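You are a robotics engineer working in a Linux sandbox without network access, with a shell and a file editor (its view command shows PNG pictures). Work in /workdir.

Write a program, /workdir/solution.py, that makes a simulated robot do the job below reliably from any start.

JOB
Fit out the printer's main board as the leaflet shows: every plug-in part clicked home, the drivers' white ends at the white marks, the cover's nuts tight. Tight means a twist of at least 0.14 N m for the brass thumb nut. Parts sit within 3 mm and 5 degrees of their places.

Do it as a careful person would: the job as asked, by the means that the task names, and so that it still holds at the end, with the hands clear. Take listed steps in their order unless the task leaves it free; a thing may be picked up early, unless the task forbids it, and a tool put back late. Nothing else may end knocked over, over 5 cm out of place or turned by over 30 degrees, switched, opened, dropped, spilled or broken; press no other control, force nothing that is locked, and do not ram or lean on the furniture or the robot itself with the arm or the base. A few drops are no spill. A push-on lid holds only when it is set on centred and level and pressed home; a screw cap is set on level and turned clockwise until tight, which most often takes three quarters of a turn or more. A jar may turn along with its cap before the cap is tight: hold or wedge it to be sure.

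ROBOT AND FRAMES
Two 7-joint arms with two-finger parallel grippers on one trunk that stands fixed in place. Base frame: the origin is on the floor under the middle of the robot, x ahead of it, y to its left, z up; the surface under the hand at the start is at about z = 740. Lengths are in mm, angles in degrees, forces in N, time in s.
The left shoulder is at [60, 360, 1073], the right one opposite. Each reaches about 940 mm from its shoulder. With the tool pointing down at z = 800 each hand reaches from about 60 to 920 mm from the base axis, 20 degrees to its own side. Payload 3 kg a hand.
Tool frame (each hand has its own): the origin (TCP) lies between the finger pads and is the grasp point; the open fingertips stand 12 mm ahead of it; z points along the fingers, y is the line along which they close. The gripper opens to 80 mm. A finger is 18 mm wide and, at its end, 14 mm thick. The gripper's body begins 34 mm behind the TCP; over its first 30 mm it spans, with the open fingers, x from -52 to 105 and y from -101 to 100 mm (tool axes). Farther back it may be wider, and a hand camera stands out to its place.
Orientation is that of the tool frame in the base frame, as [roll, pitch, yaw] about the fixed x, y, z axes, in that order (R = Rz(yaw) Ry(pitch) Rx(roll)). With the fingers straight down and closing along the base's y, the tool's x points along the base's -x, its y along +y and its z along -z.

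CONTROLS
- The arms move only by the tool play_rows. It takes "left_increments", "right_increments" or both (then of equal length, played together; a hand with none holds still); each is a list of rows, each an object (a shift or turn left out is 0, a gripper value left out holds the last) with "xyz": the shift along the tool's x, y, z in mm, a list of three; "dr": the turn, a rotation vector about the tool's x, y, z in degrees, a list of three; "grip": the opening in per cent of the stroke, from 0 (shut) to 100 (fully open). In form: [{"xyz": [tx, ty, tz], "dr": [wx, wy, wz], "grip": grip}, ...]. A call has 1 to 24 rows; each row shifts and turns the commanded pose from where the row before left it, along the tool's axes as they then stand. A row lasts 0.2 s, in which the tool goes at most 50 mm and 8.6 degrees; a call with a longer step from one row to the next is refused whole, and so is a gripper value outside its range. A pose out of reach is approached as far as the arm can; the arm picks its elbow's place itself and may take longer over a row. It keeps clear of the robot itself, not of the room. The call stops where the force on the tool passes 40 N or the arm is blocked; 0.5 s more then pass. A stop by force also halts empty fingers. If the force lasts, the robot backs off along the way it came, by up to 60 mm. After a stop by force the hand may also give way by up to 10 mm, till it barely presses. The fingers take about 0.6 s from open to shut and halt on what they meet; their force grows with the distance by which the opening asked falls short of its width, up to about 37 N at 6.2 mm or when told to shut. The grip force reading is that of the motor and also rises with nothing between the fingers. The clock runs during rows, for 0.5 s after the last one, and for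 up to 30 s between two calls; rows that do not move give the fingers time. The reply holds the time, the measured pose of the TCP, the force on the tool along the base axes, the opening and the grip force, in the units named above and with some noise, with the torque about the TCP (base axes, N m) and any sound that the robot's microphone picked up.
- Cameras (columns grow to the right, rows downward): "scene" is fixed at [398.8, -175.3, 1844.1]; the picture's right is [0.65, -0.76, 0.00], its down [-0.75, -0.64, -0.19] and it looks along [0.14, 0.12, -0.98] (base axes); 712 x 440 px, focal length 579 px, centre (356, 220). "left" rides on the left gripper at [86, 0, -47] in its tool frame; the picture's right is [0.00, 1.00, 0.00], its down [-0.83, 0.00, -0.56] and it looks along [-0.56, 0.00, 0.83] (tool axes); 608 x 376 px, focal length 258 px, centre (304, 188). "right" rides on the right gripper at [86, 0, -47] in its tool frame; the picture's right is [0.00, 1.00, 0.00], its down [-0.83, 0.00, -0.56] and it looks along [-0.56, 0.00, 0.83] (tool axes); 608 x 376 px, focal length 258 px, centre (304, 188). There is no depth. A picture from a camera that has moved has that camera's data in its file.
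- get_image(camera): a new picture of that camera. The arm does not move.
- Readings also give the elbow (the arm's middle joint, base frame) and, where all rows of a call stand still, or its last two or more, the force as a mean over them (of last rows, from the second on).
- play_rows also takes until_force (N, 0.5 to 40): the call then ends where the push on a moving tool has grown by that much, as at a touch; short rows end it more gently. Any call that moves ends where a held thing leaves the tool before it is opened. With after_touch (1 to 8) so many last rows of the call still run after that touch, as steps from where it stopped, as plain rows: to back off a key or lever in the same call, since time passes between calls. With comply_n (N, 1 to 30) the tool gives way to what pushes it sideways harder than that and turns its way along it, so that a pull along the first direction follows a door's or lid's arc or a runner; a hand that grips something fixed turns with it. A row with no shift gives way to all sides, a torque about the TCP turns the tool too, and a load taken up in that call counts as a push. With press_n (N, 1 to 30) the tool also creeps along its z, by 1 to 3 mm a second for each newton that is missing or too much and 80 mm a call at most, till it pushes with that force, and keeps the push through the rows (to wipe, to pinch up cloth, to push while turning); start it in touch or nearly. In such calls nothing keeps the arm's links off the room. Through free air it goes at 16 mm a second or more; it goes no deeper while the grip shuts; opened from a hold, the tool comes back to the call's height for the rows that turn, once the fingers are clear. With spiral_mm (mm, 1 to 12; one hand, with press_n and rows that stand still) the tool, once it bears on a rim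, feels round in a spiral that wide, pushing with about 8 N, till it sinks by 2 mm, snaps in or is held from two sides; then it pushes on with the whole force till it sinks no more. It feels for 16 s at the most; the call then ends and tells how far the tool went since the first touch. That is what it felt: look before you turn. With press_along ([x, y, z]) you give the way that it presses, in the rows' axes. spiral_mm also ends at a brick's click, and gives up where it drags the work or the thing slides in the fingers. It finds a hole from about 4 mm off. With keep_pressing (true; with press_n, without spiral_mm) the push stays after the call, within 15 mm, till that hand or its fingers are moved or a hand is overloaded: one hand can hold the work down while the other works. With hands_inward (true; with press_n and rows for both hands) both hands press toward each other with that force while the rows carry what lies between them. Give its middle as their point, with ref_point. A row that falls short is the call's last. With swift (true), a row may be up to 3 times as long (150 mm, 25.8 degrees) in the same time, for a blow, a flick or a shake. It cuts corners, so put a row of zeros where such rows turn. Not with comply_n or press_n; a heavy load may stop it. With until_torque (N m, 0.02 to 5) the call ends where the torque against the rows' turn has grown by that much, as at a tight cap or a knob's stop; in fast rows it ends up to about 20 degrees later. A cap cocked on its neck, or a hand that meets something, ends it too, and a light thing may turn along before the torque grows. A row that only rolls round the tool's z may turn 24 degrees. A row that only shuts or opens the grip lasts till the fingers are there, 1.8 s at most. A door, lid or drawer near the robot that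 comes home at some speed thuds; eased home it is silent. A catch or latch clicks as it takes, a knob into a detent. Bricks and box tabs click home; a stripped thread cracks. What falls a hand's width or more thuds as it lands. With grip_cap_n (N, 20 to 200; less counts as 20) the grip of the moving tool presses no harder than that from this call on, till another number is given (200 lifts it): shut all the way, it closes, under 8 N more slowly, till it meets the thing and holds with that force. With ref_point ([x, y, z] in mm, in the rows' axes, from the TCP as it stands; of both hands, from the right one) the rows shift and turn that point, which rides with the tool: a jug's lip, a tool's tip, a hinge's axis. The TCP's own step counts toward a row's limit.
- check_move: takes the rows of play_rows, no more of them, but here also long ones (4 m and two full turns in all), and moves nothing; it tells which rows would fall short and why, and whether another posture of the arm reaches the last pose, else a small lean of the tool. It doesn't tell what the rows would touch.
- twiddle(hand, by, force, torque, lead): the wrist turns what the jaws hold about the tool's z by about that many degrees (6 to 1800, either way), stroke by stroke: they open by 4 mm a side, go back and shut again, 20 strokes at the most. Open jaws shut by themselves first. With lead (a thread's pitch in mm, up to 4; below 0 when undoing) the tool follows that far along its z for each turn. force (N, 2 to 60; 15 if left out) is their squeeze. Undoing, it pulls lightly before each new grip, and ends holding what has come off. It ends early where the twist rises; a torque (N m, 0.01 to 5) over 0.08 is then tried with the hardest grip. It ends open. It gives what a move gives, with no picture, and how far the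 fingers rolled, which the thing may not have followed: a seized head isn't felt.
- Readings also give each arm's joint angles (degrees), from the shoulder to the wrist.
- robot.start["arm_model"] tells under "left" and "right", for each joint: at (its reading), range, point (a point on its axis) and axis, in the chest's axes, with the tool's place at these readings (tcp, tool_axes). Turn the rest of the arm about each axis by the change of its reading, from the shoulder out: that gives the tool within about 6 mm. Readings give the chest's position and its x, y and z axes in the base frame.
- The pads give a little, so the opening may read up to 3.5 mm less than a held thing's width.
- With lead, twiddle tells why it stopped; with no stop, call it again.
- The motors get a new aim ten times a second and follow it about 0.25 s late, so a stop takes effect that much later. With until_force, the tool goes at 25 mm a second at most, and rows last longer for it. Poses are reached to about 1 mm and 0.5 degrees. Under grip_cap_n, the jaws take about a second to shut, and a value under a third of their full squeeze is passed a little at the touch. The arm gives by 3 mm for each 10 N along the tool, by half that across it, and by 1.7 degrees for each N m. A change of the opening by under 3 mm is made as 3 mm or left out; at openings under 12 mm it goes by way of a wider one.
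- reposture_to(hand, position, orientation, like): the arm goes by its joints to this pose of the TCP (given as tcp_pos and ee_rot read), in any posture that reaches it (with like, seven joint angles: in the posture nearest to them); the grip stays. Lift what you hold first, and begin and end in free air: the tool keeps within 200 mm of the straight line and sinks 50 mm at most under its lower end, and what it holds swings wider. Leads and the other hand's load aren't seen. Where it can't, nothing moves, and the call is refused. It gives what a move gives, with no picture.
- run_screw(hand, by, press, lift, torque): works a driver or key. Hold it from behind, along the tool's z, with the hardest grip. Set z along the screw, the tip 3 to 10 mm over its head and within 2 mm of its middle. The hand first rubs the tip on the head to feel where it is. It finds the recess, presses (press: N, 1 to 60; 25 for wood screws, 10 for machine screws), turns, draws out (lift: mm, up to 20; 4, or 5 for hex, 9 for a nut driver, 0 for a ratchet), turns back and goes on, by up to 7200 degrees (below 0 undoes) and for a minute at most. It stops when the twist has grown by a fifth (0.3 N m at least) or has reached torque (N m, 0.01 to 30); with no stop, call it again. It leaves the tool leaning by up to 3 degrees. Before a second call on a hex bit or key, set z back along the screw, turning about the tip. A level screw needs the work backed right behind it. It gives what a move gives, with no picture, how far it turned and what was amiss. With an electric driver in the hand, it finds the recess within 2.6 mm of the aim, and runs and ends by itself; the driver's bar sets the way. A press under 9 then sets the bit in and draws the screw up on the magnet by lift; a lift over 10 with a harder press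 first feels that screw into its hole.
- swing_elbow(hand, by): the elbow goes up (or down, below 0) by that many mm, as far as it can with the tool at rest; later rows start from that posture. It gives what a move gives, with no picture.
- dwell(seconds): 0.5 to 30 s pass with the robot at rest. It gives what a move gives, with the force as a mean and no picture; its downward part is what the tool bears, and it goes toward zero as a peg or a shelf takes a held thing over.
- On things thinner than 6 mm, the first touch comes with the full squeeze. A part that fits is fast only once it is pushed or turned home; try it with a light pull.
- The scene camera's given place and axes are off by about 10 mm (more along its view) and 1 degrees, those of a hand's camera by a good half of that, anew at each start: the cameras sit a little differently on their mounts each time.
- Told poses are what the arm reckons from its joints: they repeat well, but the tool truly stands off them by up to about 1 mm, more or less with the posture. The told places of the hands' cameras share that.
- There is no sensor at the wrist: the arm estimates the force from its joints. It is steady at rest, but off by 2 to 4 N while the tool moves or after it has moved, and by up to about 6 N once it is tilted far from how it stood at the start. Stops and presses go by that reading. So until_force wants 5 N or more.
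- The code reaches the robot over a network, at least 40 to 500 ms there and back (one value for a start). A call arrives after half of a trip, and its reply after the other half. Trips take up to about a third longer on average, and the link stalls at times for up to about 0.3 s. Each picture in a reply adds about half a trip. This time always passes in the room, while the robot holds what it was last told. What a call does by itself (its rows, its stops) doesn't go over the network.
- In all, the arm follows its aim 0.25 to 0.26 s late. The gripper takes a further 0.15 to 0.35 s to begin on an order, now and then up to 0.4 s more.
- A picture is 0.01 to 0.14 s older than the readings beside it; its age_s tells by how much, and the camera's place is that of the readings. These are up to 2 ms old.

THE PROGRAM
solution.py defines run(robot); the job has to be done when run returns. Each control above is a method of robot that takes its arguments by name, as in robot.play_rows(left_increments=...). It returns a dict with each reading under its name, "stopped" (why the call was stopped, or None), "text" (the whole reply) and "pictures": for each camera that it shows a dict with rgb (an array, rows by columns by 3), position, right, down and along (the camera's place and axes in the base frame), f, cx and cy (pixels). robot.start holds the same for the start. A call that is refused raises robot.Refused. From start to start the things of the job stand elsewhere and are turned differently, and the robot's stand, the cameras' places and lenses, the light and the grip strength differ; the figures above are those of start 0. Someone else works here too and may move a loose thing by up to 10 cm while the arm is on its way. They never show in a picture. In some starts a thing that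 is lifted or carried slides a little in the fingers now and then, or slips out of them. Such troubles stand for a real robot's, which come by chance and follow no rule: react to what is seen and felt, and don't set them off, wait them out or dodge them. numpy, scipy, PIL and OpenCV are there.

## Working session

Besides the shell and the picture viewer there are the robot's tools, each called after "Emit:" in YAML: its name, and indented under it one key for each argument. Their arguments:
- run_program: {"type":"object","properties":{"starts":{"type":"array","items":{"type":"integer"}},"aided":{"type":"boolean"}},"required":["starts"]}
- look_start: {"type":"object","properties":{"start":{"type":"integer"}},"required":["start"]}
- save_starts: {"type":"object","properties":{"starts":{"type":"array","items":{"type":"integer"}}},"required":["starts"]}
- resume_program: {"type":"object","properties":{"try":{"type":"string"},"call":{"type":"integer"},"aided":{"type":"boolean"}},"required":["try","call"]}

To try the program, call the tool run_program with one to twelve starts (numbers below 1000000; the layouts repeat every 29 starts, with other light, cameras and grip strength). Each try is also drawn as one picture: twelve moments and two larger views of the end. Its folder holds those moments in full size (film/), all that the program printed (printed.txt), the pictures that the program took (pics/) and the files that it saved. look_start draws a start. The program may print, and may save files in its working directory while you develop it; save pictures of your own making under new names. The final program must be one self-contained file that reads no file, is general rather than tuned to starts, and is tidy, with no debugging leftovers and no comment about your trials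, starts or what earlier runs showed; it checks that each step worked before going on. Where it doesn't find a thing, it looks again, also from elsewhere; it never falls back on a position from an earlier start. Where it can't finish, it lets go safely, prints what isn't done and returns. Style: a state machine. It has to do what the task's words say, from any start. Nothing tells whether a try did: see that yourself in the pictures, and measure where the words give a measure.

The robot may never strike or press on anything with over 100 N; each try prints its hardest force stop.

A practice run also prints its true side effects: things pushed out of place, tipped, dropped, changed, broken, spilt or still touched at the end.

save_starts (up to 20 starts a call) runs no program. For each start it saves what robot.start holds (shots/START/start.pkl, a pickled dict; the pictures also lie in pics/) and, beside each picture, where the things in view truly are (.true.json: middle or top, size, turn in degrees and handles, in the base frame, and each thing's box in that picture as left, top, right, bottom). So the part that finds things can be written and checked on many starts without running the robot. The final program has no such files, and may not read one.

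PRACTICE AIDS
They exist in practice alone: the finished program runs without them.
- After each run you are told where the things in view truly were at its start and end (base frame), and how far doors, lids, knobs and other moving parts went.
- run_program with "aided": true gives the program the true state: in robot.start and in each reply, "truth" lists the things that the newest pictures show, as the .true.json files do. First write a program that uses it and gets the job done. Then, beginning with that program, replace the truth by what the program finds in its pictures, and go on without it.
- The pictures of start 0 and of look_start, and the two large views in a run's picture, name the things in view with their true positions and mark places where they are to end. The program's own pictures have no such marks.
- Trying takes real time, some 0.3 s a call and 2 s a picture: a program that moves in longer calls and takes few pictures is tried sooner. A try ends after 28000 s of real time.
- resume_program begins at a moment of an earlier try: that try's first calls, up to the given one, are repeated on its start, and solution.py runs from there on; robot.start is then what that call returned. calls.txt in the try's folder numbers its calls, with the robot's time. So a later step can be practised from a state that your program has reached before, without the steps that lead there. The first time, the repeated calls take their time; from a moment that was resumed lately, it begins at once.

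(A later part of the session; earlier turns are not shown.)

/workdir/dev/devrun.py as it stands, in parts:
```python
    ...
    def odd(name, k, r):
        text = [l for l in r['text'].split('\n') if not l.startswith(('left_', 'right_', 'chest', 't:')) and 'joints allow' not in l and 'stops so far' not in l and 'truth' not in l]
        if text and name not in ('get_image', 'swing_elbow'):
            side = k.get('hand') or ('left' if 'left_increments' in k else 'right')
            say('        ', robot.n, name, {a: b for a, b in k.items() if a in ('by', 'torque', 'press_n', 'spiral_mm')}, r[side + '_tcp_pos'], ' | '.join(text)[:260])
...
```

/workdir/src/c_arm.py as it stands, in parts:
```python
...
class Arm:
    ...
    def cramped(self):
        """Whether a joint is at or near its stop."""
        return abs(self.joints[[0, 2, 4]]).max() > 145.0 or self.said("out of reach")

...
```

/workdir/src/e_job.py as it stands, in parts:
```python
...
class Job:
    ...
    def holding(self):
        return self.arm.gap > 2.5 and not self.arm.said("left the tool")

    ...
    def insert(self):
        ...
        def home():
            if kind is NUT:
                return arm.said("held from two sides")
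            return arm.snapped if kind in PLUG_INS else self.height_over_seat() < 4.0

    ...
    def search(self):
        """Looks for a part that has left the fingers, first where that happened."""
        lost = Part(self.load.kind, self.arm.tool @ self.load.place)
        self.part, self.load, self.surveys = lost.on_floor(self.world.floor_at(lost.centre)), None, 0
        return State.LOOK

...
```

```bash
cd /workdir; cat > dev/odd.py <<'E'
"""prints the unusual lines of traces: odd.py RUN [start...]"""
import sys,re,glob,collections
run=sys.argv[1]
dirs=[f'runs/{run}_start{s}' for s in sys.argv[2:]] or sorted(glob.glob(f'/workdir/runs/{run}_start*'),key=lambda d:int(d.split('start')[-1]))
for d in dirs:
    L=open(d+'/trace.txt').read().split('\n'); c=collections.Counter(); out=[]
    for i,l in enumerate(L):
        m=re.search(r' (\w+>\w+)',l); t=m and m.group(1)
        if t: c[t]+=1
        bad=False
        if t in('calibrate>CALIBRATE','choose>SURVEY','pick>LOOK','insert>AIM','aim>SET_DOWN','check>LOOK','hand_over>SET_DOWN','look>SURVEY') or (t and t.endswith('SEARCH')): bad=True
        if t and t.endswith('FINISH') and t!='choose>FINISH': bad=True
        if t=='look>CHOOSE' and l.rstrip().endswith('CHOOSE'): bad=True
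        if t=='check>CHOOSE' and not l.rstrip().endswith('CHOOSE'): bad=True
        if t=='screw>CHECK' and 'False' in l: bad=True
        if t and float(re.search(r' c ?([\d.]+)',l).group(1))>15 and 'calib' not in t: bad=True
        if any(w in l for w in('out of reach','limit at','left the tool','thud','crack','blocked','slid')): bad=True
        if 'spiral' in l: c['spiral']+=1; bad=bad or 'two sides' not in l
        if 'twiddle' in l and "'by': 300" in l:
            c['final']+=1; bad=bad or 'rose' not in l
        if t=='aim>INSERT':
            p=[x for x in L[max(0,i-6):i] if 'held' in x]
            if p:
                a,b=(np.array(re.search(r'held \[([^\]]*)\]',x).group(1).split(),float) for x in(p[-1],l)) if (np:=__import__('numpy')) else 0
                if abs(a-b).max()>1.8: bad=True; l+=' WAS %s'%a
        if bad: out.append(re.sub(r' +',' ',l)[:190])
    print('==',d.split('/')[-1],'picks',sum(v for k,v in c.items() if k.startswith('pick>')),'aside',c['pick>SET_DOWN'],'hand',c['pick>HAND_OVER'],'spirals',c['spiral'],'finals',c['final'])
    print('\n'.join(out[:14])+('\n   ... %d more'%(len(out)-14) if len(out)>14 else '')) if out else 0
E
python dev/odd.py 023
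```

```text
== 023_start4 picks 24 aside 5 hand 2 spirals 8 finals 4
 518 play_rows {'press_n': 10.0, 'spiral_mm': 4} [730.1, 105.8, 819.6] the left tool went since the first touch: [0.0, 0.0, -0.5]
== 023_start5 picks 26 aside 5 hand 2 spirals 5 finals 4
 307 t 503 c 0.3 r -12 aim>INSERT gap 11.6 held [-0.1 0.2 26.1] p-0.1 s0.90 f0.44 seat [-28. 24.] board [-0.1 -0.5 -0. ] WAS [-0.1 0. 23.7]
 460 t 717 c44.0 l -1 choose>LOOK nut [671. 71. 750.] ASIDE o8 p-0
 565 t1264 c 0.5 l 21 aim>SET_DOWN gap 18.0 held [ 1.6 0. 16.7] p-10.3 s0.99 f0.50 seat [-50. -75.] board [ 0.7 0.1 -0. ]
 632 t1549 c 0.4 r 37 aim>SET_DOWN gap 17.8 held [-5.3 0. 19.1] p24.9 s0.96 f0.60 seat [-50. -75.] board [ 0.3 0. -0. ]
== 023_start6 picks 15 aside 3 hand 3 spirals 12 finals 0
 152 play_rows {} [649.8, -196.7, 800.6] stopped in row 15 (right hand): the held thing left the tool; the commanded pose is now the measured one
 151 t 260 c 0.1 r 19 aim>SEARCH gap 0.0 held [ 0.4 -0.4 23.2] p0.2 s1.00 f0.00 seat [ 20. -28.] board [0. 0. 0.]
 215 t 362 c 0.2 r 25 aim>INSERT gap 17.9 held [ 0.5 -0.3 25.6] p0.0 s0.86 f0.60 seat [20. 0.] board [ 0.4 -0.1 -0. ] WAS [ 0.5 -0.4 23. ]
 330 play_rows {} [602.6, -145.3, 804.3] stopped in row 9 (right hand): the held thing left the tool; the commanded pose is now the measured one
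 329 t 538 c 0.0 r -9 aim>SEARCH gap 0.0 held [-0.3 -0. 23.9] p0.2 s1.00 f0.00 seat [-28. 24.] board [0. 0. 0.]
 330 t 544 c 0.5 r -21 look>CHOOSE 
 334 t 544 c 0.0 r -21 choose>SURVEY terminal block [ 522. -170. 756.] TO_SEAT o12 p0
 368 play_rows {} [479.3, -61.8, 867.9] heard: thud | stopped in row 19 (right hand): the held thing left the tool; the commanded pose is now the measured one
 366 t 606 c 0.2 r 24 set_down>SEARCH 
 368 t 613 c 0.6 r 12 look>CHOOSE 
 372 t 613 c 0.0 r 12 choose>SURVEY terminal block [ 549. -258. 756.] ASIDE o12 p14
 420 t 678 c 0.0 l 13 aim>SET_DOWN gap 14.7 held [ 0. 0. 28.5] p-0.1 s1.00 f0.00 seat [-28. 24.] board [0. 0. 0.]
 443 play_rows {'press_n': 25.0, 'spiral_mm': 4} [602.6, -146.4, 802.3] the right tool went since the first touch: [-0.3, -1.0, 0.1]
 440 t 748 c 0.0 r 20 insert>AIM off [-0.5 -0.8 48.6]
   ... 24 more
== 023_start7 picks 26 aside 7 hand 3 spirals 7 finals 4
== 023_start8 picks 23 aside 2 hand 2 spirals 5 finals 4
 108 t 233 c 0.1 l 35 pick>LOOK 
 110 t 242 c 1.0 l 18 look>CHOOSE 
 325 play_rows {'press_n': 25.0} [602.0, 32.2, 779.4] heard: snap | stopped in row 6 (right hand): the force on the tool passed its limit at 40 N (the readings are from after the stop); the 
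 441 play_rows {} [679.5, -237.4, 854.2] stopped in row 6 (right hand): the held thing left the tool; the commanded pose is now the measured one
 440 t 896 c 0.1 r 21 aim>SEARCH gap 0.0 held [-0.3 0. 20.9] p0.1 s1.00 f0.00 seat [0. 0.] board [0. 0. 0.]
 441 t 904 c 0.5 r 6 look>CHOOSE 
 484 play_rows {'press_n': 10.0, 'spiral_mm': 4} [680.1, 55.3, 818.6] the left tool went since the first touch: [0.0, 0.0, -0.6]
 479 t 996 c 0.0 l -2 insert>AIM off [-2.8 1.1 29.2]
== 023_start9 picks 22 aside 3 hand 2 spirals 5 finals 5
 566 twiddle {'by': 300, 'torque': 0.2} [681.1, -95.4, 817.1] fingers rolled: 300.0 | strokes: 6
== 023_start10 picks 24 aside 4 hand 2 spirals 5 finals 4
 94 t 196 c 0.3 l 20 aim>INSERT gap 18.0 held [ 0.3 0.2 24.8] p-0.0 s0.89 f0.59 seat [20. 28.] board [ 0. -0.1 -0. ] WAS [ 0.3 0.4 23. ]
 117 t 231 c 0.2 l 20 aim>INSERT gap 18.0 held [-0.3 0.1 25.3] p-0.2 s0.90 f0.63 seat [20. 0.] board [ 0.3 -0.1 -0. ] WAS [-0.3 0.4 23.2]
 225 t 434 c 0.1 r 7 pick>LOOK 
 227 t 442 c 0.8 r -4 look>CHOOSE 
== 023_start11 picks 25 aside 4 hand 3 spirals 6 finals 4
 110 play_rows {} [661.9, -1.2, 857.4] heard: thud | stopped in row 10 (right hand): the held thing left the tool; the commanded pose is now the measured one
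 109 t 191 c 0.1 r 19 aim>SEARCH gap 0.0 held [-0.2 -0.4 22.9] p0.1 s1.00 f0.00 seat [20. 0.] board [0. 0. 0.]
 110 t 196 c 1.4 r 15 look>CHOOSE 
 361 t 646 c 0.2 r -11 aim>SET_DOWN gap 11.6 held [-0.1 -0.2 33.7] p-0.1 s1.00 f0.28 seat [-28. 24.] board [ 0.1 -0.1 -0. ]
== 023_start12 picks 22 aside 3 hand 2 spirals 6 finals 4
 430 play_rows {'press_n': 10.0, 'spiral_mm': 4} [580.8, -95.4, 793.6] the left tool went since the first touch: [0.6, 0.4, -0.1]
== 023_start13 picks 22 aside 2 hand 2 spirals 4 finals 9
 70 t 130 c 0.2 l 21 aim>SET_DOWN gap 17.9 held [ 6.4 0.2 21.6] p-23.4 s0.87 f0.74 seat [20. 56.] board [ 0.3 0.1 -0. ]
 501 twiddle {'by': 300, 'torque': 0.2} [680.1, 55.6, 817.2] fingers rolled: 300.0 | strokes: 6
 534 twiddle {'by': 300, 'torque': 0.2} [580.8, 54.2, 817.3] fingers rolled: 300.0 | strokes: 5
 538 twiddle {'by': 300, 'torque': 0.2} [581.0, 55.3, 817.1] fingers rolled: 300.0 | strokes: 4
 574 twiddle {'by': 300, 'torque': 0.2} [580.0, -94.7, 817.0] fingers rolled: 300.0 | strokes: 4
 576 twiddle {'by': 300, 'torque': 0.2} [581.1, -93.9, 817.1] fingers rolled: 300.0 | strokes: 5
```

```bash
cd /workdir; awk '$1+0>=320 && /t /{f=1} f' runs/023_start6/trace.txt | sed 's/  */ /g' | cut -c1-200 | grep -v "force on the tool changed" | head -64
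```

```text
 321 t 524 c 0.0 r -20 choose>PICK terminal block [ 522. -170. 756.] TO_SEAT o12 p0
 321 t 536 c 0.1 r -11 pick>AIM gap 11.5 held [-0.3 -0. 23.9] p0.2 s1.00 f0.00
 330 play_rows {} [602.6, -145.3, 804.3] stopped in row 9 (right hand): the held thing left the tool; the commanded pose is now the measured one
 329 t 538 c 0.0 r -9 aim>SEARCH gap 0.0 held [-0.3 -0. 23.9] p0.2 s1.00 f0.00 seat [-28. 24.] board [0. 0. 0.]
 330 t 538 c 0.0 r -9 search>LOOK 
 330 t 544 c 0.5 r -21 look>CHOOSE 
 334 t 544 c 0.0 r -21 choose>SURVEY terminal block [ 522. -170. 756.] TO_SEAT o12 p0
 334 t 576 c 2.4 r 14 survey>CHOOSE 10 parts ['[ 629.8 -169.7 755.3] y0 t0', '[ 629.8 -169.6 755.8] y0 t0']
 356 t 576 c 0.7 r 14 choose>LOOK terminal block [ 549. -257. 756.] ASIDE o12 p14
 356 t 583 c 1.0 r 5 look>CHOOSE terminal block [ 549.2 -257.7 739.6] y154 t0 s0.78 f0.57
 360 t 583 c 0.6 r 5 choose>PICK terminal block [ 549. -258. 756.] ASIDE o12 p14
 360 t 596 c 0.1 r 3 pick>SET_DOWN gap 14.7 held [-6.5 -0. 29.6] p14.0 s1.00 f0.00
 368 play_rows {} [479.3, -61.8, 867.9] heard: thud | stopped in row 19 (right hand): the held thing left the tool; the commanded pose is now the measured one
 366 t 606 c 0.2 r 24 set_down>SEARCH 
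 368 t 606 c 0.0 r 24 search>LOOK 
 368 t 613 c 0.6 r 12 look>CHOOSE 
 372 t 613 c 0.0 r 12 choose>SURVEY terminal block [ 549. -258. 756.] ASIDE o12 p14
 372 t 644 c 2.4 r 14 survey>CHOOSE 10 parts ['[ 629.8 -169.7 755.3] y0 t0', '[ 629.8 -169.6 755.8] y0 t0']
 394 t 644 c 0.0 r 14 choose>LOOK terminal block [384. -15. 747.] TO_OTHER_HAND o12 p-0
 394 t 650 c 0.8 r 22 look>CHOOSE terminal block [389.2 -20.4 745.6] y137 t90 s1.00 f0.42
 398 t 650 c 0.0 r 22 choose>PICK terminal block [377. -10. 746.] TO_OTHER_HAND o12 p-0
 398 t 663 c 0.2 r 29 pick>HAND_OVER gap 14.8 held [5.3 0. 6.5] p-90.0 s1.00 f0.00
 find_offered d [ 0. -0.5 0.8] rot [0.7 0.1 0. ] s0.96 f0.59
 find_offered d [-0. -0.3 -0.1] rot [-0.6 -0. 0. ] s0.94 f0.56
 405 t 678 c 0.2 l 13 hand_over>AIM gap 14.7 held [ 0. 0. 28.5] p-0.1 s1.00 f0.00
 420 t 678 c 0.0 l 13 aim>SET_DOWN gap 14.7 held [ 0. 0. 28.5] p-0.1 s1.00 f0.00 seat [-28. 24.] board [0. 0. 0.]
 420 t 698 c 0.1 l -6 set_down>CHOOSE 
 424 t 691 c 0.1 r -0 choose>LOOK terminal block [465. -20. 755.] TO_SEAT o12 p0
 427 t 711 c 1.3 r 19 look>CHOOSE terminal block [466.7 -19.8 739.6] y11 t0 s0.90 f0.46
 431 t 711 c 0.0 r 19 choose>PICK terminal block [467. -20. 756.] TO_SEAT o12 p-0
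 431 t 721 c 0.1 r 11 pick>AIM gap 11.5 held [-0.1 -0. 23.6] p0.3 s1.00 f0.00
 439 play_rows {} [602.0, -145.9, 802.5] heard: snap
 438 t 726 c 0.3 r 18 aim>INSERT gap 11.5 held [-0.1 0.2 23.8] p0.3 s0.92 f0.47 seat [-28. 24.] board [-0.1 -0. -0. ]
 443 play_rows {'press_n': 25.0, 'spiral_mm': 4} [602.6, -146.4, 802.3] the right tool went since the first touch: [-0.3, -1.0, 0.1]
 440 t 748 c 0.0 r 20 insert>AIM off [-0.5 -0.8 48.6]
 444 t 750 c 0.2 r 19 aim>INSERT gap 11.5 held [-0.1 0.2 23.9] p0.3 s0.92 f0.31 seat [-28. 24.] board [-0.1 -0.2 -0. ]
 449 play_rows {'press_n': 25.0, 'spiral_mm': 4} [601.9, -144.9, 802.3] the right tool went since the first touch: [-0.5, 0.3, 0.1]
 446 t 771 c 0.0 r 21 insert>AIM off [-0.6 2.3 48.6]
 450 t 773 c 0.2 r 19 aim>INSERT gap 11.5 held [-0.1 0.2 23.8] p0.3 s0.92 f0.34 seat [-28. 24.] board [ 0.1 -0.3 -0. ]
 455 play_rows {'press_n': 25.0, 'spiral_mm': 4} [602.3, -146.5, 802.4] the right tool went since the first touch: [-0.3, -1.0, 0.1]
 452 t 795 c 0.0 r 20 insert>AIM off [-1.3 -0.2 48.2]
 456 t 797 c 0.2 r 19 aim>INSERT gap 11.5 held [-0.1 0.3 24.1] p0.3 s0.86 f0.28 seat [-28. 24.] board [ 0.1 -0. -0. ]
 461 play_rows {'press_n': 25.0, 'spiral_mm': 4} [603.3, -144.3, 803.4] the right tool went since the first touch: [-0.3, 0.9, 0.1]
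 458 t 819 c 0.0 r 20 insert>AIM off [-0.4 2.4 49.6]
 462 t 821 c 0.2 r 19 aim>INSERT gap 11.5 held [-0.1 0.3 24.1] p0.3 s0.86 f0.28 seat [-28. 24.] board [-0. -0.1 -0. ]
 467 play_rows {'press_n': 25.0, 'spiral_mm': 4} [602.9, -144.6, 803.3] the right tool went since the first touch: [-0.3, 1.2, 0.1]
 464 t 843 c 0.0 r 21 insert>AIM off [-0.2 1.6 49.3]
 468 t 845 c 0.2 r 19 aim>INSERT gap 11.5 held [-0.1 0.3 24. ] p0.3 s0.87 f0.27 seat [-28. 24.] board [ 0. -0.1 -0. ]
 473 play_rows {'press_n': 25.0, 'spiral_mm': 4} [602.8, -145.6, 803.5] the right tool went since the first touch: [-0.5, -0.6, 0.1]
 470 t 866 c 0.0 r 21 insert>AIM off [-1.3 1. 49.3]
 474 t 868 c 0.2 r 19 aim>INSERT gap 11.5 held [-0.1 0.3 24. ] p0.3 s0.87 f0.27 seat [-28. 24.] board [-0. -0.1 -0. ]
 479 play_rows {'press_n': 25.0, 'spiral_mm': 4} [602.9, -145.2, 803.5] the right tool went since the first touch: [-0.3, 0.7, 0.1]
 476 t 890 c 0.0 r 21 insert>AIM off [-0.5 1.5 49.5]
 480 t 892 c 0.2 r 19 aim>INSERT gap 11.5 held [-0.1 0.3 23.9] p0.3 s0.86 f0.32 seat [-28. 24.] board [ 0.1 -0.2 -0. ]
 485 play_rows {'press_n': 25.0, 'spiral_mm': 4} [603.2, -146.0, 803.2] the right tool went since the first touch: [-0.4, -1.0, 0.1]
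 482 t 914 c 0.0 r 21 insert>AIM off [-1.3 0.6 49.6]
 486 t 916 c 0.2 r 19 aim>INSERT gap 11.5 held [-0.1 0.3 23.8] p0.3 s0.89 f0.25 seat [-28. 24.] board [ 0.1 -0.2 -0. ]
 491 play_rows {'press_n': 25.0, 'spiral_mm': 4} [602.3, -144.7, 803.2] the right tool went since the first touch: [-0.6, 0.5, 0.1]
 488 t 938 c 0.0 r 21 insert>AIM off [-0.4 1.7 49.2]
 492 t 940 c 0.2 r 20 aim>INSERT gap 11.5 held [-0.1 0.4 26.4] p0.3 s0.91 f0.53 seat [-28. 24.] board [-0.2 -0.2 -0. ]
 497 play_rows {'press_n': 25.0, 'spiral_mm': 4} [603.2, -144.5, 804.6] the right tool went since the first touch: [-0.2, 0.6, 0.1]
 494 t 962 c 0.0 r 21 insert>AIM off [ 0.2 2.3 48.5]
 498 t 964 c 0.2 r 19 aim>INSERT gap 11.5 held [-0.1 0.4 26.2] p0.3 s0.91 f0.51 seat [-28. 24.] board [ 0.1 -0.3 -0. ]
 503 play_rows {'press_n': 25.0, 'spiral_mm': 4} [602.9, -146.1, 804.7] the right tool went since the first touch: [-0.8, -0.8, 0.1]
```

View /workdir/runs/023_start6/film.png

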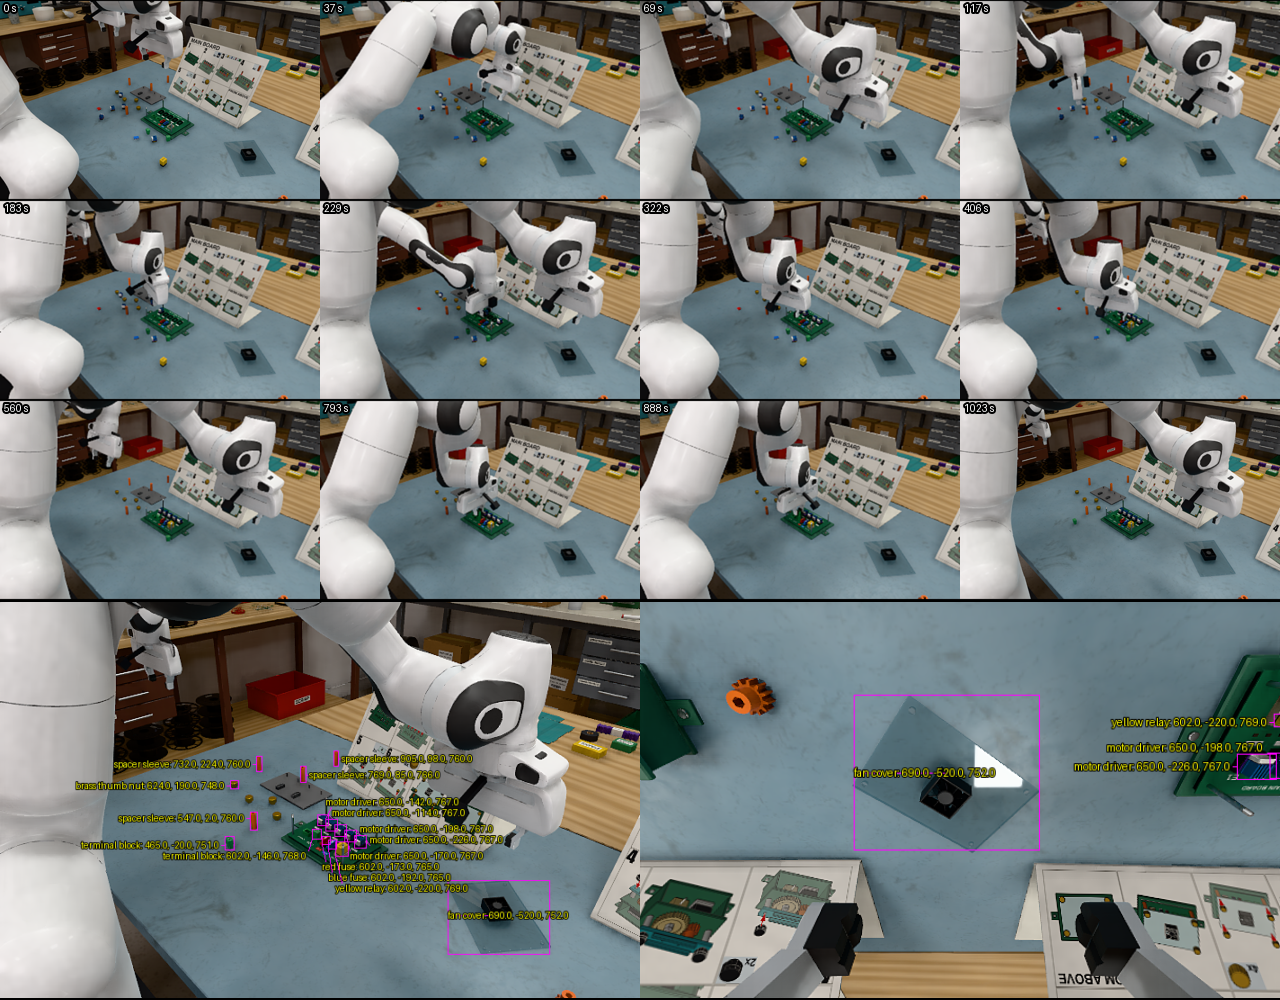

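```bash
cd /workdir && wc -l src/* && cat src/a_base.py src/b1_vision.py src/b2_models.py
```

```text
   85 src/a_base.py
  310 src/b1_vision.py
  104 src/b2_models.py
  298 src/b3_scene.py
  104 src/b4_world.py
  173 src/c_arm.py
  271 src/d_plan.py
  370 src/e_job.py
 1715 total
import copy
import enum
import itertools
from collections import namedtuple
from functools import cached_property

import cv2
import numpy as np
from scipy.spatial.transform import Rotation

# ---------------------------------------------------------------------------------------------
# Poses: 4 x 4 matrices, mm and degrees
# ---------------------------------------------------------------------------------------------

UP = np.array([0.0, 0.0, 1.0])


def pose(rotation=np.eye(3), position=(0, 0, 0)):
    matrix = np.eye(4)
    matrix[:3, :3], matrix[:3, 3] = rotation, position
    return matrix


def shift(x=0.0, y=0.0, z=0.0):
    return pose(position=(x, y, z))


def turn(x=0.0, y=0.0, z=0.0):
    return pose(cv2.Rodrigues(np.radians([x, y, z]).astype(float))[0])


def nudge(change):
    """The pose for three shifts followed by a rotation vector."""
    return shift(*change[:3]) @ turn(*change[3:6])


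def inverse(matrix):
    return pose(matrix[:3, :3].T, -matrix[:3, :3].T @ matrix[:3, 3])


def apply(matrix, points):
    return np.asarray(points, float) @ matrix[:3, :3].T + matrix[:3, 3]


def rotation_vector(matrix):
    return Rotation.from_matrix(matrix[:3, :3]).as_rotvec(degrees=True)


def unit(vectors):
    return vectors / np.maximum(np.linalg.norm(vectors, axis=-1, keepdims=True), 1e-9)


def wrap(angle):
    return (angle + 180.0) % 360.0 - 180.0


def heading(vector):
    return np.degrees(np.arctan2(vector[1], vector[0]))


def apart(one, other):
    """The distance of two points as seen from above."""
    return float(np.hypot(one[0] - other[0], one[1] - other[1]))


def hand_pose(position, yaw=0.0, pitch=0.0):
    """A tool that points down and closes level. Its camera's side rises with the pitch."""
    return shift(*position) @ turn(z=yaw) @ turn(y=180) @ turn(y=pitch)


def yaw_of(tool):
    return wrap(heading(tool[:3, 1]) - 90.0)


def pitch_of(tool):
    return np.degrees(np.arctan2(tool[2, 0], -tool[2, 2]))


def squared(tool):
    """The nearest tool pose that closes level."""
    return hand_pose(tool[:3, 3], yaw_of(tool), pitch_of(tool))


def at_height(matrix, z):
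    return shift(z=z - matrix[2, 3]) @ matrix


# ---------------------------------------------------------------------------------------------
# Shapes: things made of upright prisms, sampled on their faces and along their edges
# ---------------------------------------------------------------------------------------------

RED, ORANGE, YELLOW, GREEN, BLUE, PALE, DARK, ANY, CLEAR = range(9)
Prism = namedtuple("Prism", "outline low high colour")


def box(x, y, z, colour):
    """A box from three ranges; a single number stands for a range of that size about zero."""
    x, y, z = (span if np.ndim(span) else (-span / 2, span / 2) for span in (x, y, z))
    return Prism(np.array([(x[0], y[0]), (x[1], y[0]), (x[1], y[1]), (x[0], y[1])], float), *z, colour)


def cylinder(diameter, z, colour, sides=20):
    angles = np.linspace(0, 2 * np.pi, sides, endpoint=False)
    return Prism(diameter / 2 * np.c_[np.cos(angles), np.sin(angles)], *z, colour)


def moved(prisms, place):
    """The prisms at a place that leaves them upright."""
    return [Prism(prism.outline @ place[:2, :2].T + place[:2, 3], prism.low + place[2, 3], prism.high + place[2, 3],
                  prism.colour) for prism in prisms]


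def spread(start, end, pitch):
    """Points in the middles of equal pieces of a line."""
    count = max(1, int(round(np.linalg.norm(np.subtract(end, start)) / pitch)))
    return np.linspace(start, end, 2 * count + 1)[1::2]


class Shape:
    def __init__(self, prisms, pitch=2.0):
        self.prisms = prisms
        planes, faces, edges, corners = [], [], [], []
        for prism in prisms:
            low, high = (np.c_[prism.outline, np.full(len(prism.outline), z)] for z in (prism.low, prism.high))
            sides = unit(np.cross(np.roll(low, -1, 0) - low, UP))
            if prism.colour != CLEAR:
                caps = [(0, 0, 1, -prism.high), (0, 0, -1, prism.low)]
                planes.append(np.r_[np.c_[sides, -np.sum(sides * low, 1)], caps])
            corners += [low, high]
            reach = prism.outline.min(0), prism.outline.max(0)
            mesh = max(pitch, min(reach[1] - reach[0]) / 16)
            grid = np.array([(x, y, 0) for x in spread(reach[0][0], reach[1][0], mesh)
                             for y in spread(reach[0][1], reach[1][1], mesh)])
            cell = np.prod(reach[1] - reach[0]) / len(grid)
            grid = grid[(grid @ sides.T < np.sum(sides * low, 1)).all(1)]
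            faces += [(grid + UP * prism.high, UP, cell, prism.colour), (grid + UP * prism.low, -UP, cell, prism.colour)]
            for k, side in enumerate(sides):
                way = low[(k + 1) % len(low)] - low[k]
                along, upright = spread(0 * way, way, pitch), spread(low[k], high[k], pitch)
                wall = (along[:, None] + upright).reshape(-1, 3)
                faces.append((wall, side, np.linalg.norm(way) * (prism.high - prism.low) / len(wall), prism.colour))
                edges += [(high[k] + along, unit(way), side, UP), (upright, UP, side, sides[k - 1])]
                if prism.high - prism.low > 1.0:
                    edges.append((low[k] + along, unit(way), side, -UP))
        self.planes = np.concatenate(planes)
        self.first_planes = np.cumsum([0] + [len(group) for group in planes[:-1]])
        self.corners = np.concatenate(corners)
        self.faces, self.edges = self.table(faces), self.table(edges)
        self.points = np.concatenate([self.corners, self.edges[0], self.faces[0]])

    @staticmethod
    def table(groups):
        counts = [len(group[0]) for group in groups]
        columns = list(zip(*groups))
        return [np.concatenate(columns[0])] + [np.repeat(np.array(column), counts, 0) for column in columns[1:]]

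    def open_to(self, points, eye):
        """Tells for points of the shape whether none of its prisms lies between them and an eye."""
        start = points @ self.planes[:, :3].T + self.planes[:, 3] + 0.05
        slope = self.planes[:, :3] @ eye + self.planes[:, 3] - start + 1e-9
        crossing = -start / slope
        enter = np.maximum.reduceat(np.where(slope < 0, crossing, 0), self.first_planes, 1)
        leave = np.minimum.reduceat(np.where(slope > 0, crossing, 1), self.first_planes, 1)
        return ~(np.maximum(enter, 0) < leave).any(1)

    def faces_from(self, eye):
        """The face points that an eye sees, with the solid angle and the colour of each."""
        points, normals, areas, colours = self.faces
        sight = eye - points
        angles = areas * np.sum(normals * sight, 1) / np.linalg.norm(sight, axis=1) ** 3
        seen = np.flatnonzero((angles > 0) & (colours < ANY))
        seen = seen[self.open_to(points[seen] + 0.1 * normals[seen], eye)]
        return points[seen], angles[seen], colours[seen]

    def edges_from(self, eye):
        """The points and directions of the outlines and creases that an eye sees."""
        points, directions, one, other = self.edges
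        front = [np.sum(normals * (eye - points), 1) > 0 for normals in (one, other)]
        crease = np.sum(one * other, 1) < 0.5
        seen = np.flatnonzero((front[0] != front[1]) | (front[0] & crease))
        seen = seen[self.open_to(points[seen], eye)]
        return points[seen], directions[seen]


# ---------------------------------------------------------------------------------------------
# Pictures
# ---------------------------------------------------------------------------------------------

TABLE_TINT = np.array([0.80, 0.955, 1.0], np.float32)
# What a matching pixel of each colour counts, and what it costs to claim any pixel.
GAIN = np.array([200, 200, 200, 200, 200, 130, 100], np.float32)
CLAIM = np.array([100, 100, 100, 100, 100, 50, 40], np.float32)
# Corners of a finger's end and of its slanted root: x, y beyond the pad, z in the tool frame.
FINGER_END = list(itertools.product((-9.5, 9.5), (0.0, 14.5), (-6.0, 11.0)))
FINGER_ROOT = (list(itertools.product((-10.0, 10.0), (7.0, 17.0), (-5.0,)))
               + list(itertools.product((-11.0, 11.0), (14.0, 27.0), (-24.0, -34.0))))


def ramp(values, start, end):
    return np.clip((values - start) / (end - start), 0, 1)


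class View:
    """A picture of a hand's camera, with the pose and opening that the hand had."""

    def __init__(self, arm, picture):
        self.arm, self.tool, self.gap = arm, arm.tool, arm.gap
        self.rgb = np.asarray(picture["rgb"], np.float32)
        self.size = np.array(self.rgb.shape[1::-1])
        self.focal, self.centre = picture["f"], np.array([picture["cx"], picture["cy"]]) - 0.5

    @cached_property
    def evidence(self):
        """What each pixel says for each colour: above zero for it, below zero against it."""
        return ((GAIN * self.colour_shares() - CLAIM) * self.clear[..., None]).astype(np.int8)

    def copy(self):
        """The same view with evidence of its own."""
        twin = copy.copy(self)
        twin.evidence = self.evidence.copy()
        return twin

    @property
    def camera(self):
        return self.tool @ self.arm.mount

    def pixels(self, points, to_camera=None):
        points = apply(inverse(self.camera) if to_camera is None else to_camera, points)
        return self.focal * points[..., :2] / np.maximum(points[..., 2:], 1.0) + self.centre

    def cells(self, points):
        """The rows and columns of points; those outside the picture fall on its border, which is masked."""
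        pixels = np.clip(self.pixels(points) + 0.5, 0, self.size - 1).astype(int)
        return pixels[..., 1], pixels[..., 0]

    @staticmethod
    def sample(image, pixels):
        """The image's values at pixel places, zero outside of it."""
        places = np.clip(pixels, -9, 9999).astype(np.float32)
        values = cv2.remap(image, places.reshape(len(places), -1, 2), None, cv2.INTER_LINEAR)
        return values.reshape(pixels.shape[:-1] + image.shape[2:])

    def outline(self, mask, points, value):
        hull = cv2.convexHull(np.round(np.clip(self.pixels(points), -3000, 3000)).astype(np.int32))
        cv2.fillConvexPoly(mask, hull, value)

    def silhouette(self, prisms, place, rim):
        """A mask of the pixels that prisms cover, widened by a rim."""
        mask = np.zeros(self.rgb.shape[:2], np.uint8)
        for outline, low, high, colour in prisms:
            if colour != CLEAR:
                self.outline(mask, apply(place, [(x, y, z) for x, y in outline for z in (low, high)]), 1)
        return cv2.dilate(mask, np.ones((2 * rim + 1, 2 * rim + 1), np.uint8)) > 0

    def explain(self, prisms, place):
        """Takes the colours of a known thing out of the evidence for others."""
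        for colour in {prism.colour for prism in prisms} - {ANY, CLEAR}:
            mask = self.silhouette([prism for prism in prisms if prism.colour == colour], place, 1)
            layer = self.evidence[..., colour]
            layer[mask] = np.minimum(layer[mask], 0)

    def without_fingers(self, tool, gap):
        """One where neither a finger of a hand nor the picture's border is."""
        mask = np.ones(self.rgb.shape[:2], np.float32)
        for sign, corners in itertools.product((-1, 1), (FINGER_END, FINGER_ROOT)):
            self.outline(mask, apply(tool, np.add(corners, (0, gap / 2, 0)) * (1, sign, 1)), 0)
        return cv2.erode(mask, np.ones((5, 5), np.uint8), borderValue=0)

    @cached_property
    def clear(self):
        return self.without_fingers(self.tool, self.gap)

    def colour_shares(self):
        """How well each pixel fits each colour, after the table's tint has set the white balance."""
        smooth = cv2.GaussianBlur(self.rgb, (0, 0), 0.6)
        some = smooth[::4, ::4].reshape(-1, 3) + 1
        ratios = some[:, :2] / some[:, 2:]
        table = some[(abs(ratios - TABLE_TINT[:2]) < (0.2, 0.12)).all(1) & (ratios[:, 0] < 0.95 * ratios[:, 1])
                     & (some[:, 2] > 50)]
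        if len(table) < 0.05 * len(some):
            table = np.median(some[:, 2]) * TABLE_TINT[None]
        tint = np.median(table / table[:, 2:], 0)
        red, green, blue = cv2.split(smooth * (TABLE_TINT / tint / np.percentile(table[:, 2], 65)).astype(np.float32))
        top, low = np.maximum(np.maximum(red, green), blue), np.minimum(green, blue)
        scale = np.maximum(top + 0.1, 0.45)
        warm = ramp((red - low) / scale, 0.14, 0.26) * ramp((red - green) / scale, -0.12, -0.03)
        hue = (green - blue) / np.maximum(red - low, 0.01)
        past_red, past_orange = ramp(hue, 0.1, 0.22), ramp(hue, 0.48, 0.62)
        grey = ramp((np.maximum(green, blue) - red) / scale, 0.13, 0.06) * (1 - warm) * ramp(top, 0.35, 0.5)
        return cv2.merge([warm * (1 - past_red) * ramp(hue, -0.6, -0.3), warm * past_red * (1 - past_orange),
                          warm * past_orange, ramp((green - np.maximum(red, blue)) / scale, 0.03, 0.13),
                          ramp((blue - np.maximum(1.05 * green, red)) / scale, 0.06, 0.15), grey,
                          ramp(top, 0.45, 0.28)])


# ---------------------------------------------------------------------------------------------
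# Fitting shapes to pictures
# ---------------------------------------------------------------------------------------------

def agreement(shape, place, views, offsets=np.zeros((1, 3))):
    """For shifted places of a shape: how many pixels speak for it, and how many could."""
    score, most = np.zeros(len(offsets)), np.full(len(offsets), 1e-6)
    for view in views:
        points, angles, colours = shape.faces_from(apply(inverse(place), view.camera[:3, 3]))
        rows, columns = view.cells(apply(place, points) + offsets[:, None])
        weights = view.clear[rows, columns] * angles * view.focal ** 2
        score += np.sum(weights * view.evidence[rows, columns, colours], 1)
        most += weights @ (GAIN - CLAIM)[colours]
    return score, most


def share_of(shape, place, views):
    """How well the colours suit a shape at a place, one at best."""
    score, most = agreement(shape, place, views)
    return score[0] / most[0]


def level_offsets(reach, step):
    steps = np.arange(-reach, reach + step / 2, step)
    return np.array([(x, y, 0.0) for x in steps for y in steps])


def best_place(shape, places, views, offsets):
    """The best of some places, each tried with all offsets: its score, its share and itself."""
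    results = []
    for place in places:
        score, most = agreement(shape, place, views, offsets)
        best = score.argmax()
        results.append((score[best], score[best] / most[best], shift(*offsets[best]) @ place))
    return max(results, key=lambda result: result[0])


def climb(shape, place, views, axes, steps):
    """Shifts a shape along some axes, in ever finer steps, to where it agrees best."""
    pattern = np.array(list(itertools.product((0, -1, 1), repeat=len(axes)))) @ axes
    for step in steps:
        place = best_place(shape, [place], views, step * pattern)[2]
    return place


def turned(place, angle):
    """A place turned about the upright through its origin."""
    return pose(turn(z=angle)[:3, :3] @ place[:3, :3], place[:3, 3])


def find_edges(view, shape, to_camera, reach, clear):
    """Matches a shape's edges to the picture: points, normals, the lines found and their weights."""
    points, directions = shape.edges_from(inverse(to_camera)[:3, 3])
    pixels = view.pixels(points, to_camera)
    along = unit(view.pixels(points + 0.1 * directions, to_camera) - pixels)
    normals = along[:, ::-1] * (1, -1)
    steps = np.arange(-reach - 1.0, reach + 1.1, 0.5)
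    probes = pixels[:, None] + normals[:, None] * steps[:, None]
    usable = (view.sample(clear, probes) > 0.99).all(1) if len(points) else np.zeros(0, bool)
    points, pixels, along, normals, probes = (item[usable] for item in (points, pixels, along, normals, probes))
    if not len(points):
        return points, normals, np.zeros(0), np.zeros(0)
    profiles = sum(view.sample(view.rgb, probes + side * along[:, None]) for side in (-1, 0, 1)) / 3
    slopes = np.linalg.norm(profiles[:, 2:] - profiles[:, :-2], axis=2)
    slopes = (slopes[:, :-2] + 2 * slopes[:, 1:-1] + slopes[:, 2:]) / 4
    steps = steps[2:-2]
    peaks = (slopes[:, 1:-1] >= slopes[:, :-2]) & (slopes[:, 1:-1] > slopes[:, 2:])
    merit = peaks * np.sqrt(slopes[:, 1:-1]) * np.exp(-0.5 * (steps[1:-1] / (0.6 * reach)) ** 2)
    index, best = np.arange(len(points)), merit.argmax(1) + 1
    before, peak, after = (slopes[index, best + k] for k in (-1, 0, 1))
    found = steps[best] + np.clip(0.25 * (before - after) / np.minimum(before - 2 * peak + after, -1e-6), -0.5, 0.5)
    return points, normals, np.sum(pixels * normals, 1) + found, ramp(peak, 5.0, 25.0) * (merit.max(1) > 0)


def fit_edges(sightings, spreads, reaches=(4.0, 3.0, 2.0, 2.0), start=None):
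    """Finds the values that lay shapes' edges on those of pictures.

    A sighting is a view, a shape, a function from the values to the shape's pose before the camera,
    and the mask of usable pixels. The spreads tell how far from zero each value may be expected.
    Returns the values and the share of the edges that were met.
    """
    spreads = np.asarray(spreads, float)
    values = np.zeros(len(spreads)) if start is None else np.array(start, float)
    for reach in reaches:
        matches = [find_edges(view, shape, where(values), reach, clear) for view, shape, where, clear in sightings]
        strength = np.concatenate([match[3] for match in matches])

        def misses(trial):
            return np.concatenate([np.sum(view.pixels(points, where(trial)) * normals, 1) - lines
                                   for (view, _, where, _), (points, normals, lines, _) in zip(sightings, matches)])

        miss = misses(values)
        slopes = np.stack([(misses(values + step) - miss) / 0.01 for step in 0.01 * np.eye(len(values))], 1)
        change = np.zeros(len(values))
        for width in (reach, 0.5 * reach, 0.25 * reach, 0.25 * reach):
            weighted = slopes.T * strength / (1 + ((miss + slopes @ change) / width) ** 2) ** 2
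            change = -np.linalg.solve(weighted @ slopes + np.diag(spreads ** -2), weighted @ miss + values / spreads ** 2)
        values = values + change
        miss = miss + slopes @ change
    return values, float(np.sum(strength * (abs(miss) < 0.8)) / max(len(miss), 1))


# ---------------------------------------------------------------------------------------------
# The parts, the board and what else stands on the table
# ---------------------------------------------------------------------------------------------

UPRIGHT, INVERTED, ON_SIDE, ON_END, ON_OTHER_END = turn(), turn(x=180), turn(y=90), turn(x=90), turn(x=-90)


class Kind:
    """A kind of part. Its frame has the origin under its foot, z up as fitted and y as the fingers close.

    period: the turn about z after which it looks the same, zero if it is round
    rests: the ways it can lie on the table
    hold: the height of the TCP over its foot when it is held for fitting
    split: the height at which two hands meet when one passes it to the other
    """

    def __init__(self, name, colour, prisms, period, rests, hold, split):
        self.name, self.colour, self.period, self.rests = name, colour, period, rests
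        self.hold, self.split = hold, split
        body = next(prism for prism in prisms if prism.colour == colour)
        self.middle = np.r_[0.0, 0.0, (body.low + body.high) / 2]
        self.shape, self.rough = Shape(prisms, max(1.0, np.ptp(prisms[-1].outline) / 50)), Shape(prisms, 3.0)
        self.size = np.ptp(Shape([prism for prism in prisms if prism.colour < ANY]).corners, axis=0)


def fuse(name, colour):
    blades = [box(0.6, span, (0.2, 6.9), PALE) for span in ((-7.3, -2.0), (2.0, 7.3))]
    return Kind(name, colour, [box(4.6, 18.7, (6.9, 19.8), colour)] + blades, 180,
                [ON_SIDE, ON_END, INVERTED, UPRIGHT], 26.0, 13.0)


DRIVER = Kind("driver", BLUE, [box(13.4, (-5.5, 9.0), (8.8, 21.3), BLUE), box(13.8, (-9.8, -5.5), (8.8, 19.6), PALE),
                               box(15.0, 19.7, (7.8, 8.8), ANY), box(12.4, 17.4, (0.0, 7.8), DARK)],
              360, [UPRIGHT, ON_SIDE, ON_END, ON_OTHER_END, INVERTED], 23.0, 13.5)
RELAY = Kind("relay", YELLOW, [box(16.7, 20.7, (7.8, 25.2), YELLOW), box(14.4, 18.4, (0.0, 7.8), DARK)],
             180, [UPRIGHT, ON_SIDE, ON_END, INVERTED], 26.0, 15.5)
TERMINAL = Kind("terminal block", GREEN, [box(15.2, 12.1, (9.8, 22.3), GREEN), box(13.5, 8.6, (0.0, 9.8), GREEN)],
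                180, [UPRIGHT, ON_SIDE, ON_END, INVERTED], 24.0, 15.0)
RED_FUSE, BLUE_FUSE = fuse("red fuse", RED), fuse("blue fuse", BLUE)
SLEEVE = Kind("sleeve", ORANGE, [cylinder(12.0, (0.0, 39.8), ORANGE)], 0, [UPRIGHT, ON_SIDE], 38.0, 24.0)
COVER = Kind("cover", DARK, [box(39.6, 39.6, (3.7, 23.4), DARK), box(169.8, 119.8, (0.0, 3.7), CLEAR)],
             180, [UPRIGHT], 21.0, None)
NUT = Kind("nut", YELLOW, [cylinder(19.3, (5.0, 14.9), YELLOW), cylinder(10.7, (0.0, 5.0), YELLOW)],
           0, [UPRIGHT, INVERTED, ON_SIDE], 16.0, 10.0)
PLUG_INS = [DRIVER, RELAY, TERMINAL, RED_FUSE, BLUE_FUSE]

# A seat: the pose of a fitted part on the board, and how far above it the part first meets the board.
Seat = namedtuple("Seat", "kind place entry")
BOARD_HEIGHT, POST_HEIGHT = 16.2, 50.5
POSTS = [(50.0, 75.0), (-50.0, -75.0), (50.0, -75.0), (-50.0, 75.0)]


def seat(kind, x, y, z, entry):
    return Seat(kind, shift(x, y, z) @ turn(z=-90), entry)


# The leaflet's steps in their order.
STEPS = [[seat(DRIVER, 20, y, 0, 7.2) for y in (56, 28, 0, -28, -56)],
         [seat(RELAY, -28, -50, 0, 7.5)],
         [seat(BLUE_FUSE, -28, -22, -0.5, 9.8)],
         [seat(RED_FUSE, -28, -3, -0.5, 9.8)],
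         [seat(TERMINAL, -28, y, 0, 9.0) for y in (24, 52)],
         [seat(SLEEVE, x, y, 0, POST_HEIGHT) for x, y in POSTS],
         [seat(COVER, 0, 0, 40, POST_HEIGHT - 40)],
         [seat(NUT, x, y, 43.7, POST_HEIGHT - 43.7) for x, y in POSTS]]


def bare_board():
    prisms = [box(136.3, 186.2, (-15.7, -8.0), GREEN), box(120.0, 170.0, (-1.0, 0.0), GREEN),
              box(23.7, 233.3, (-15.7, -12.3), GREEN)]
    label = {colour: box((-23.3, -14.9), 14.5, (0.0, 0.1), colour) for colour in (RED, BLUE)}
    sockets = {DRIVER: [box(22.4, 17.3, (0.0, 6.9), DARK), box((-19.35, -13.9), 16.4, (0.0, 0.1), PALE)],
               RELAY: [box(24.0, 20.0, (0.0, 7.3), PALE)],
               TERMINAL: [box(13.9, 18.9, (0.0, 8.8), GREEN)],
               RED_FUSE: [box(24.0, 10.7, (0.0, 9.4), RED), label[RED]],
               BLUE_FUSE: [box(24.0, 10.7, (0.0, 9.4), BLUE), label[BLUE]],
               SLEEVE: [cylinder(4.9, (0.0, POST_HEIGHT), ANY, 8)]}
    for kind, place, _ in itertools.chain(*STEPS):
        prisms += moved(sockets.get(kind, []), shift(*place[:2, 3]))
    return Shape(prisms, 3.0)


BOARD = bare_board()
TRAY = Shape([box(97.4, 169.0, (0.0, 5.8), PALE)]
             + [box((-37.0, -14.0), (y - 4.5, y + 4.5), (5.8, 14.0), ANY) for y in (-30, 30)]
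             + [box((26.0, 30.0), (y - 2.0, y + 2.0), (5.8, 21.0), ANY) for y in (-66, -22, 22, 66)], 3.0)
# The leaflet's front: its frame has the origin in the middle of its foot and leans back with it.
LEAFLET = Shape([box((0.0, 2.0), 420.0, (0.0, 350.0), PALE)], 7.0)
LEAFLET_LEAN = turn(y=19)


class PadLines:
    """The crisp edges of the two finger pads, in the tool frame."""
    SEGMENTS = np.array([[(8.64, 2.0, 10.35), (8.64, 8.0, 10.4)], [(8.64, 9.32, 8.0), (8.64, 9.39, -4.0)],
                         [(7.0, 7.97, -5.2), (-8.0, 7.97, -5.2)], [(-9.36, 1.5, -4.5), (-9.36, 7.5, -4.6)]])

    def __init__(self, gap):
        segments = np.concatenate([(self.SEGMENTS + (0, gap / 2, 0)) * (1, sign, 1) for sign in (-1, 1)])
        self.edges = Shape.table([(spread(start, end, 0.2), unit(end - start)) for start, end in segments])

    def edges_from(self, _):
        return self.edges
```

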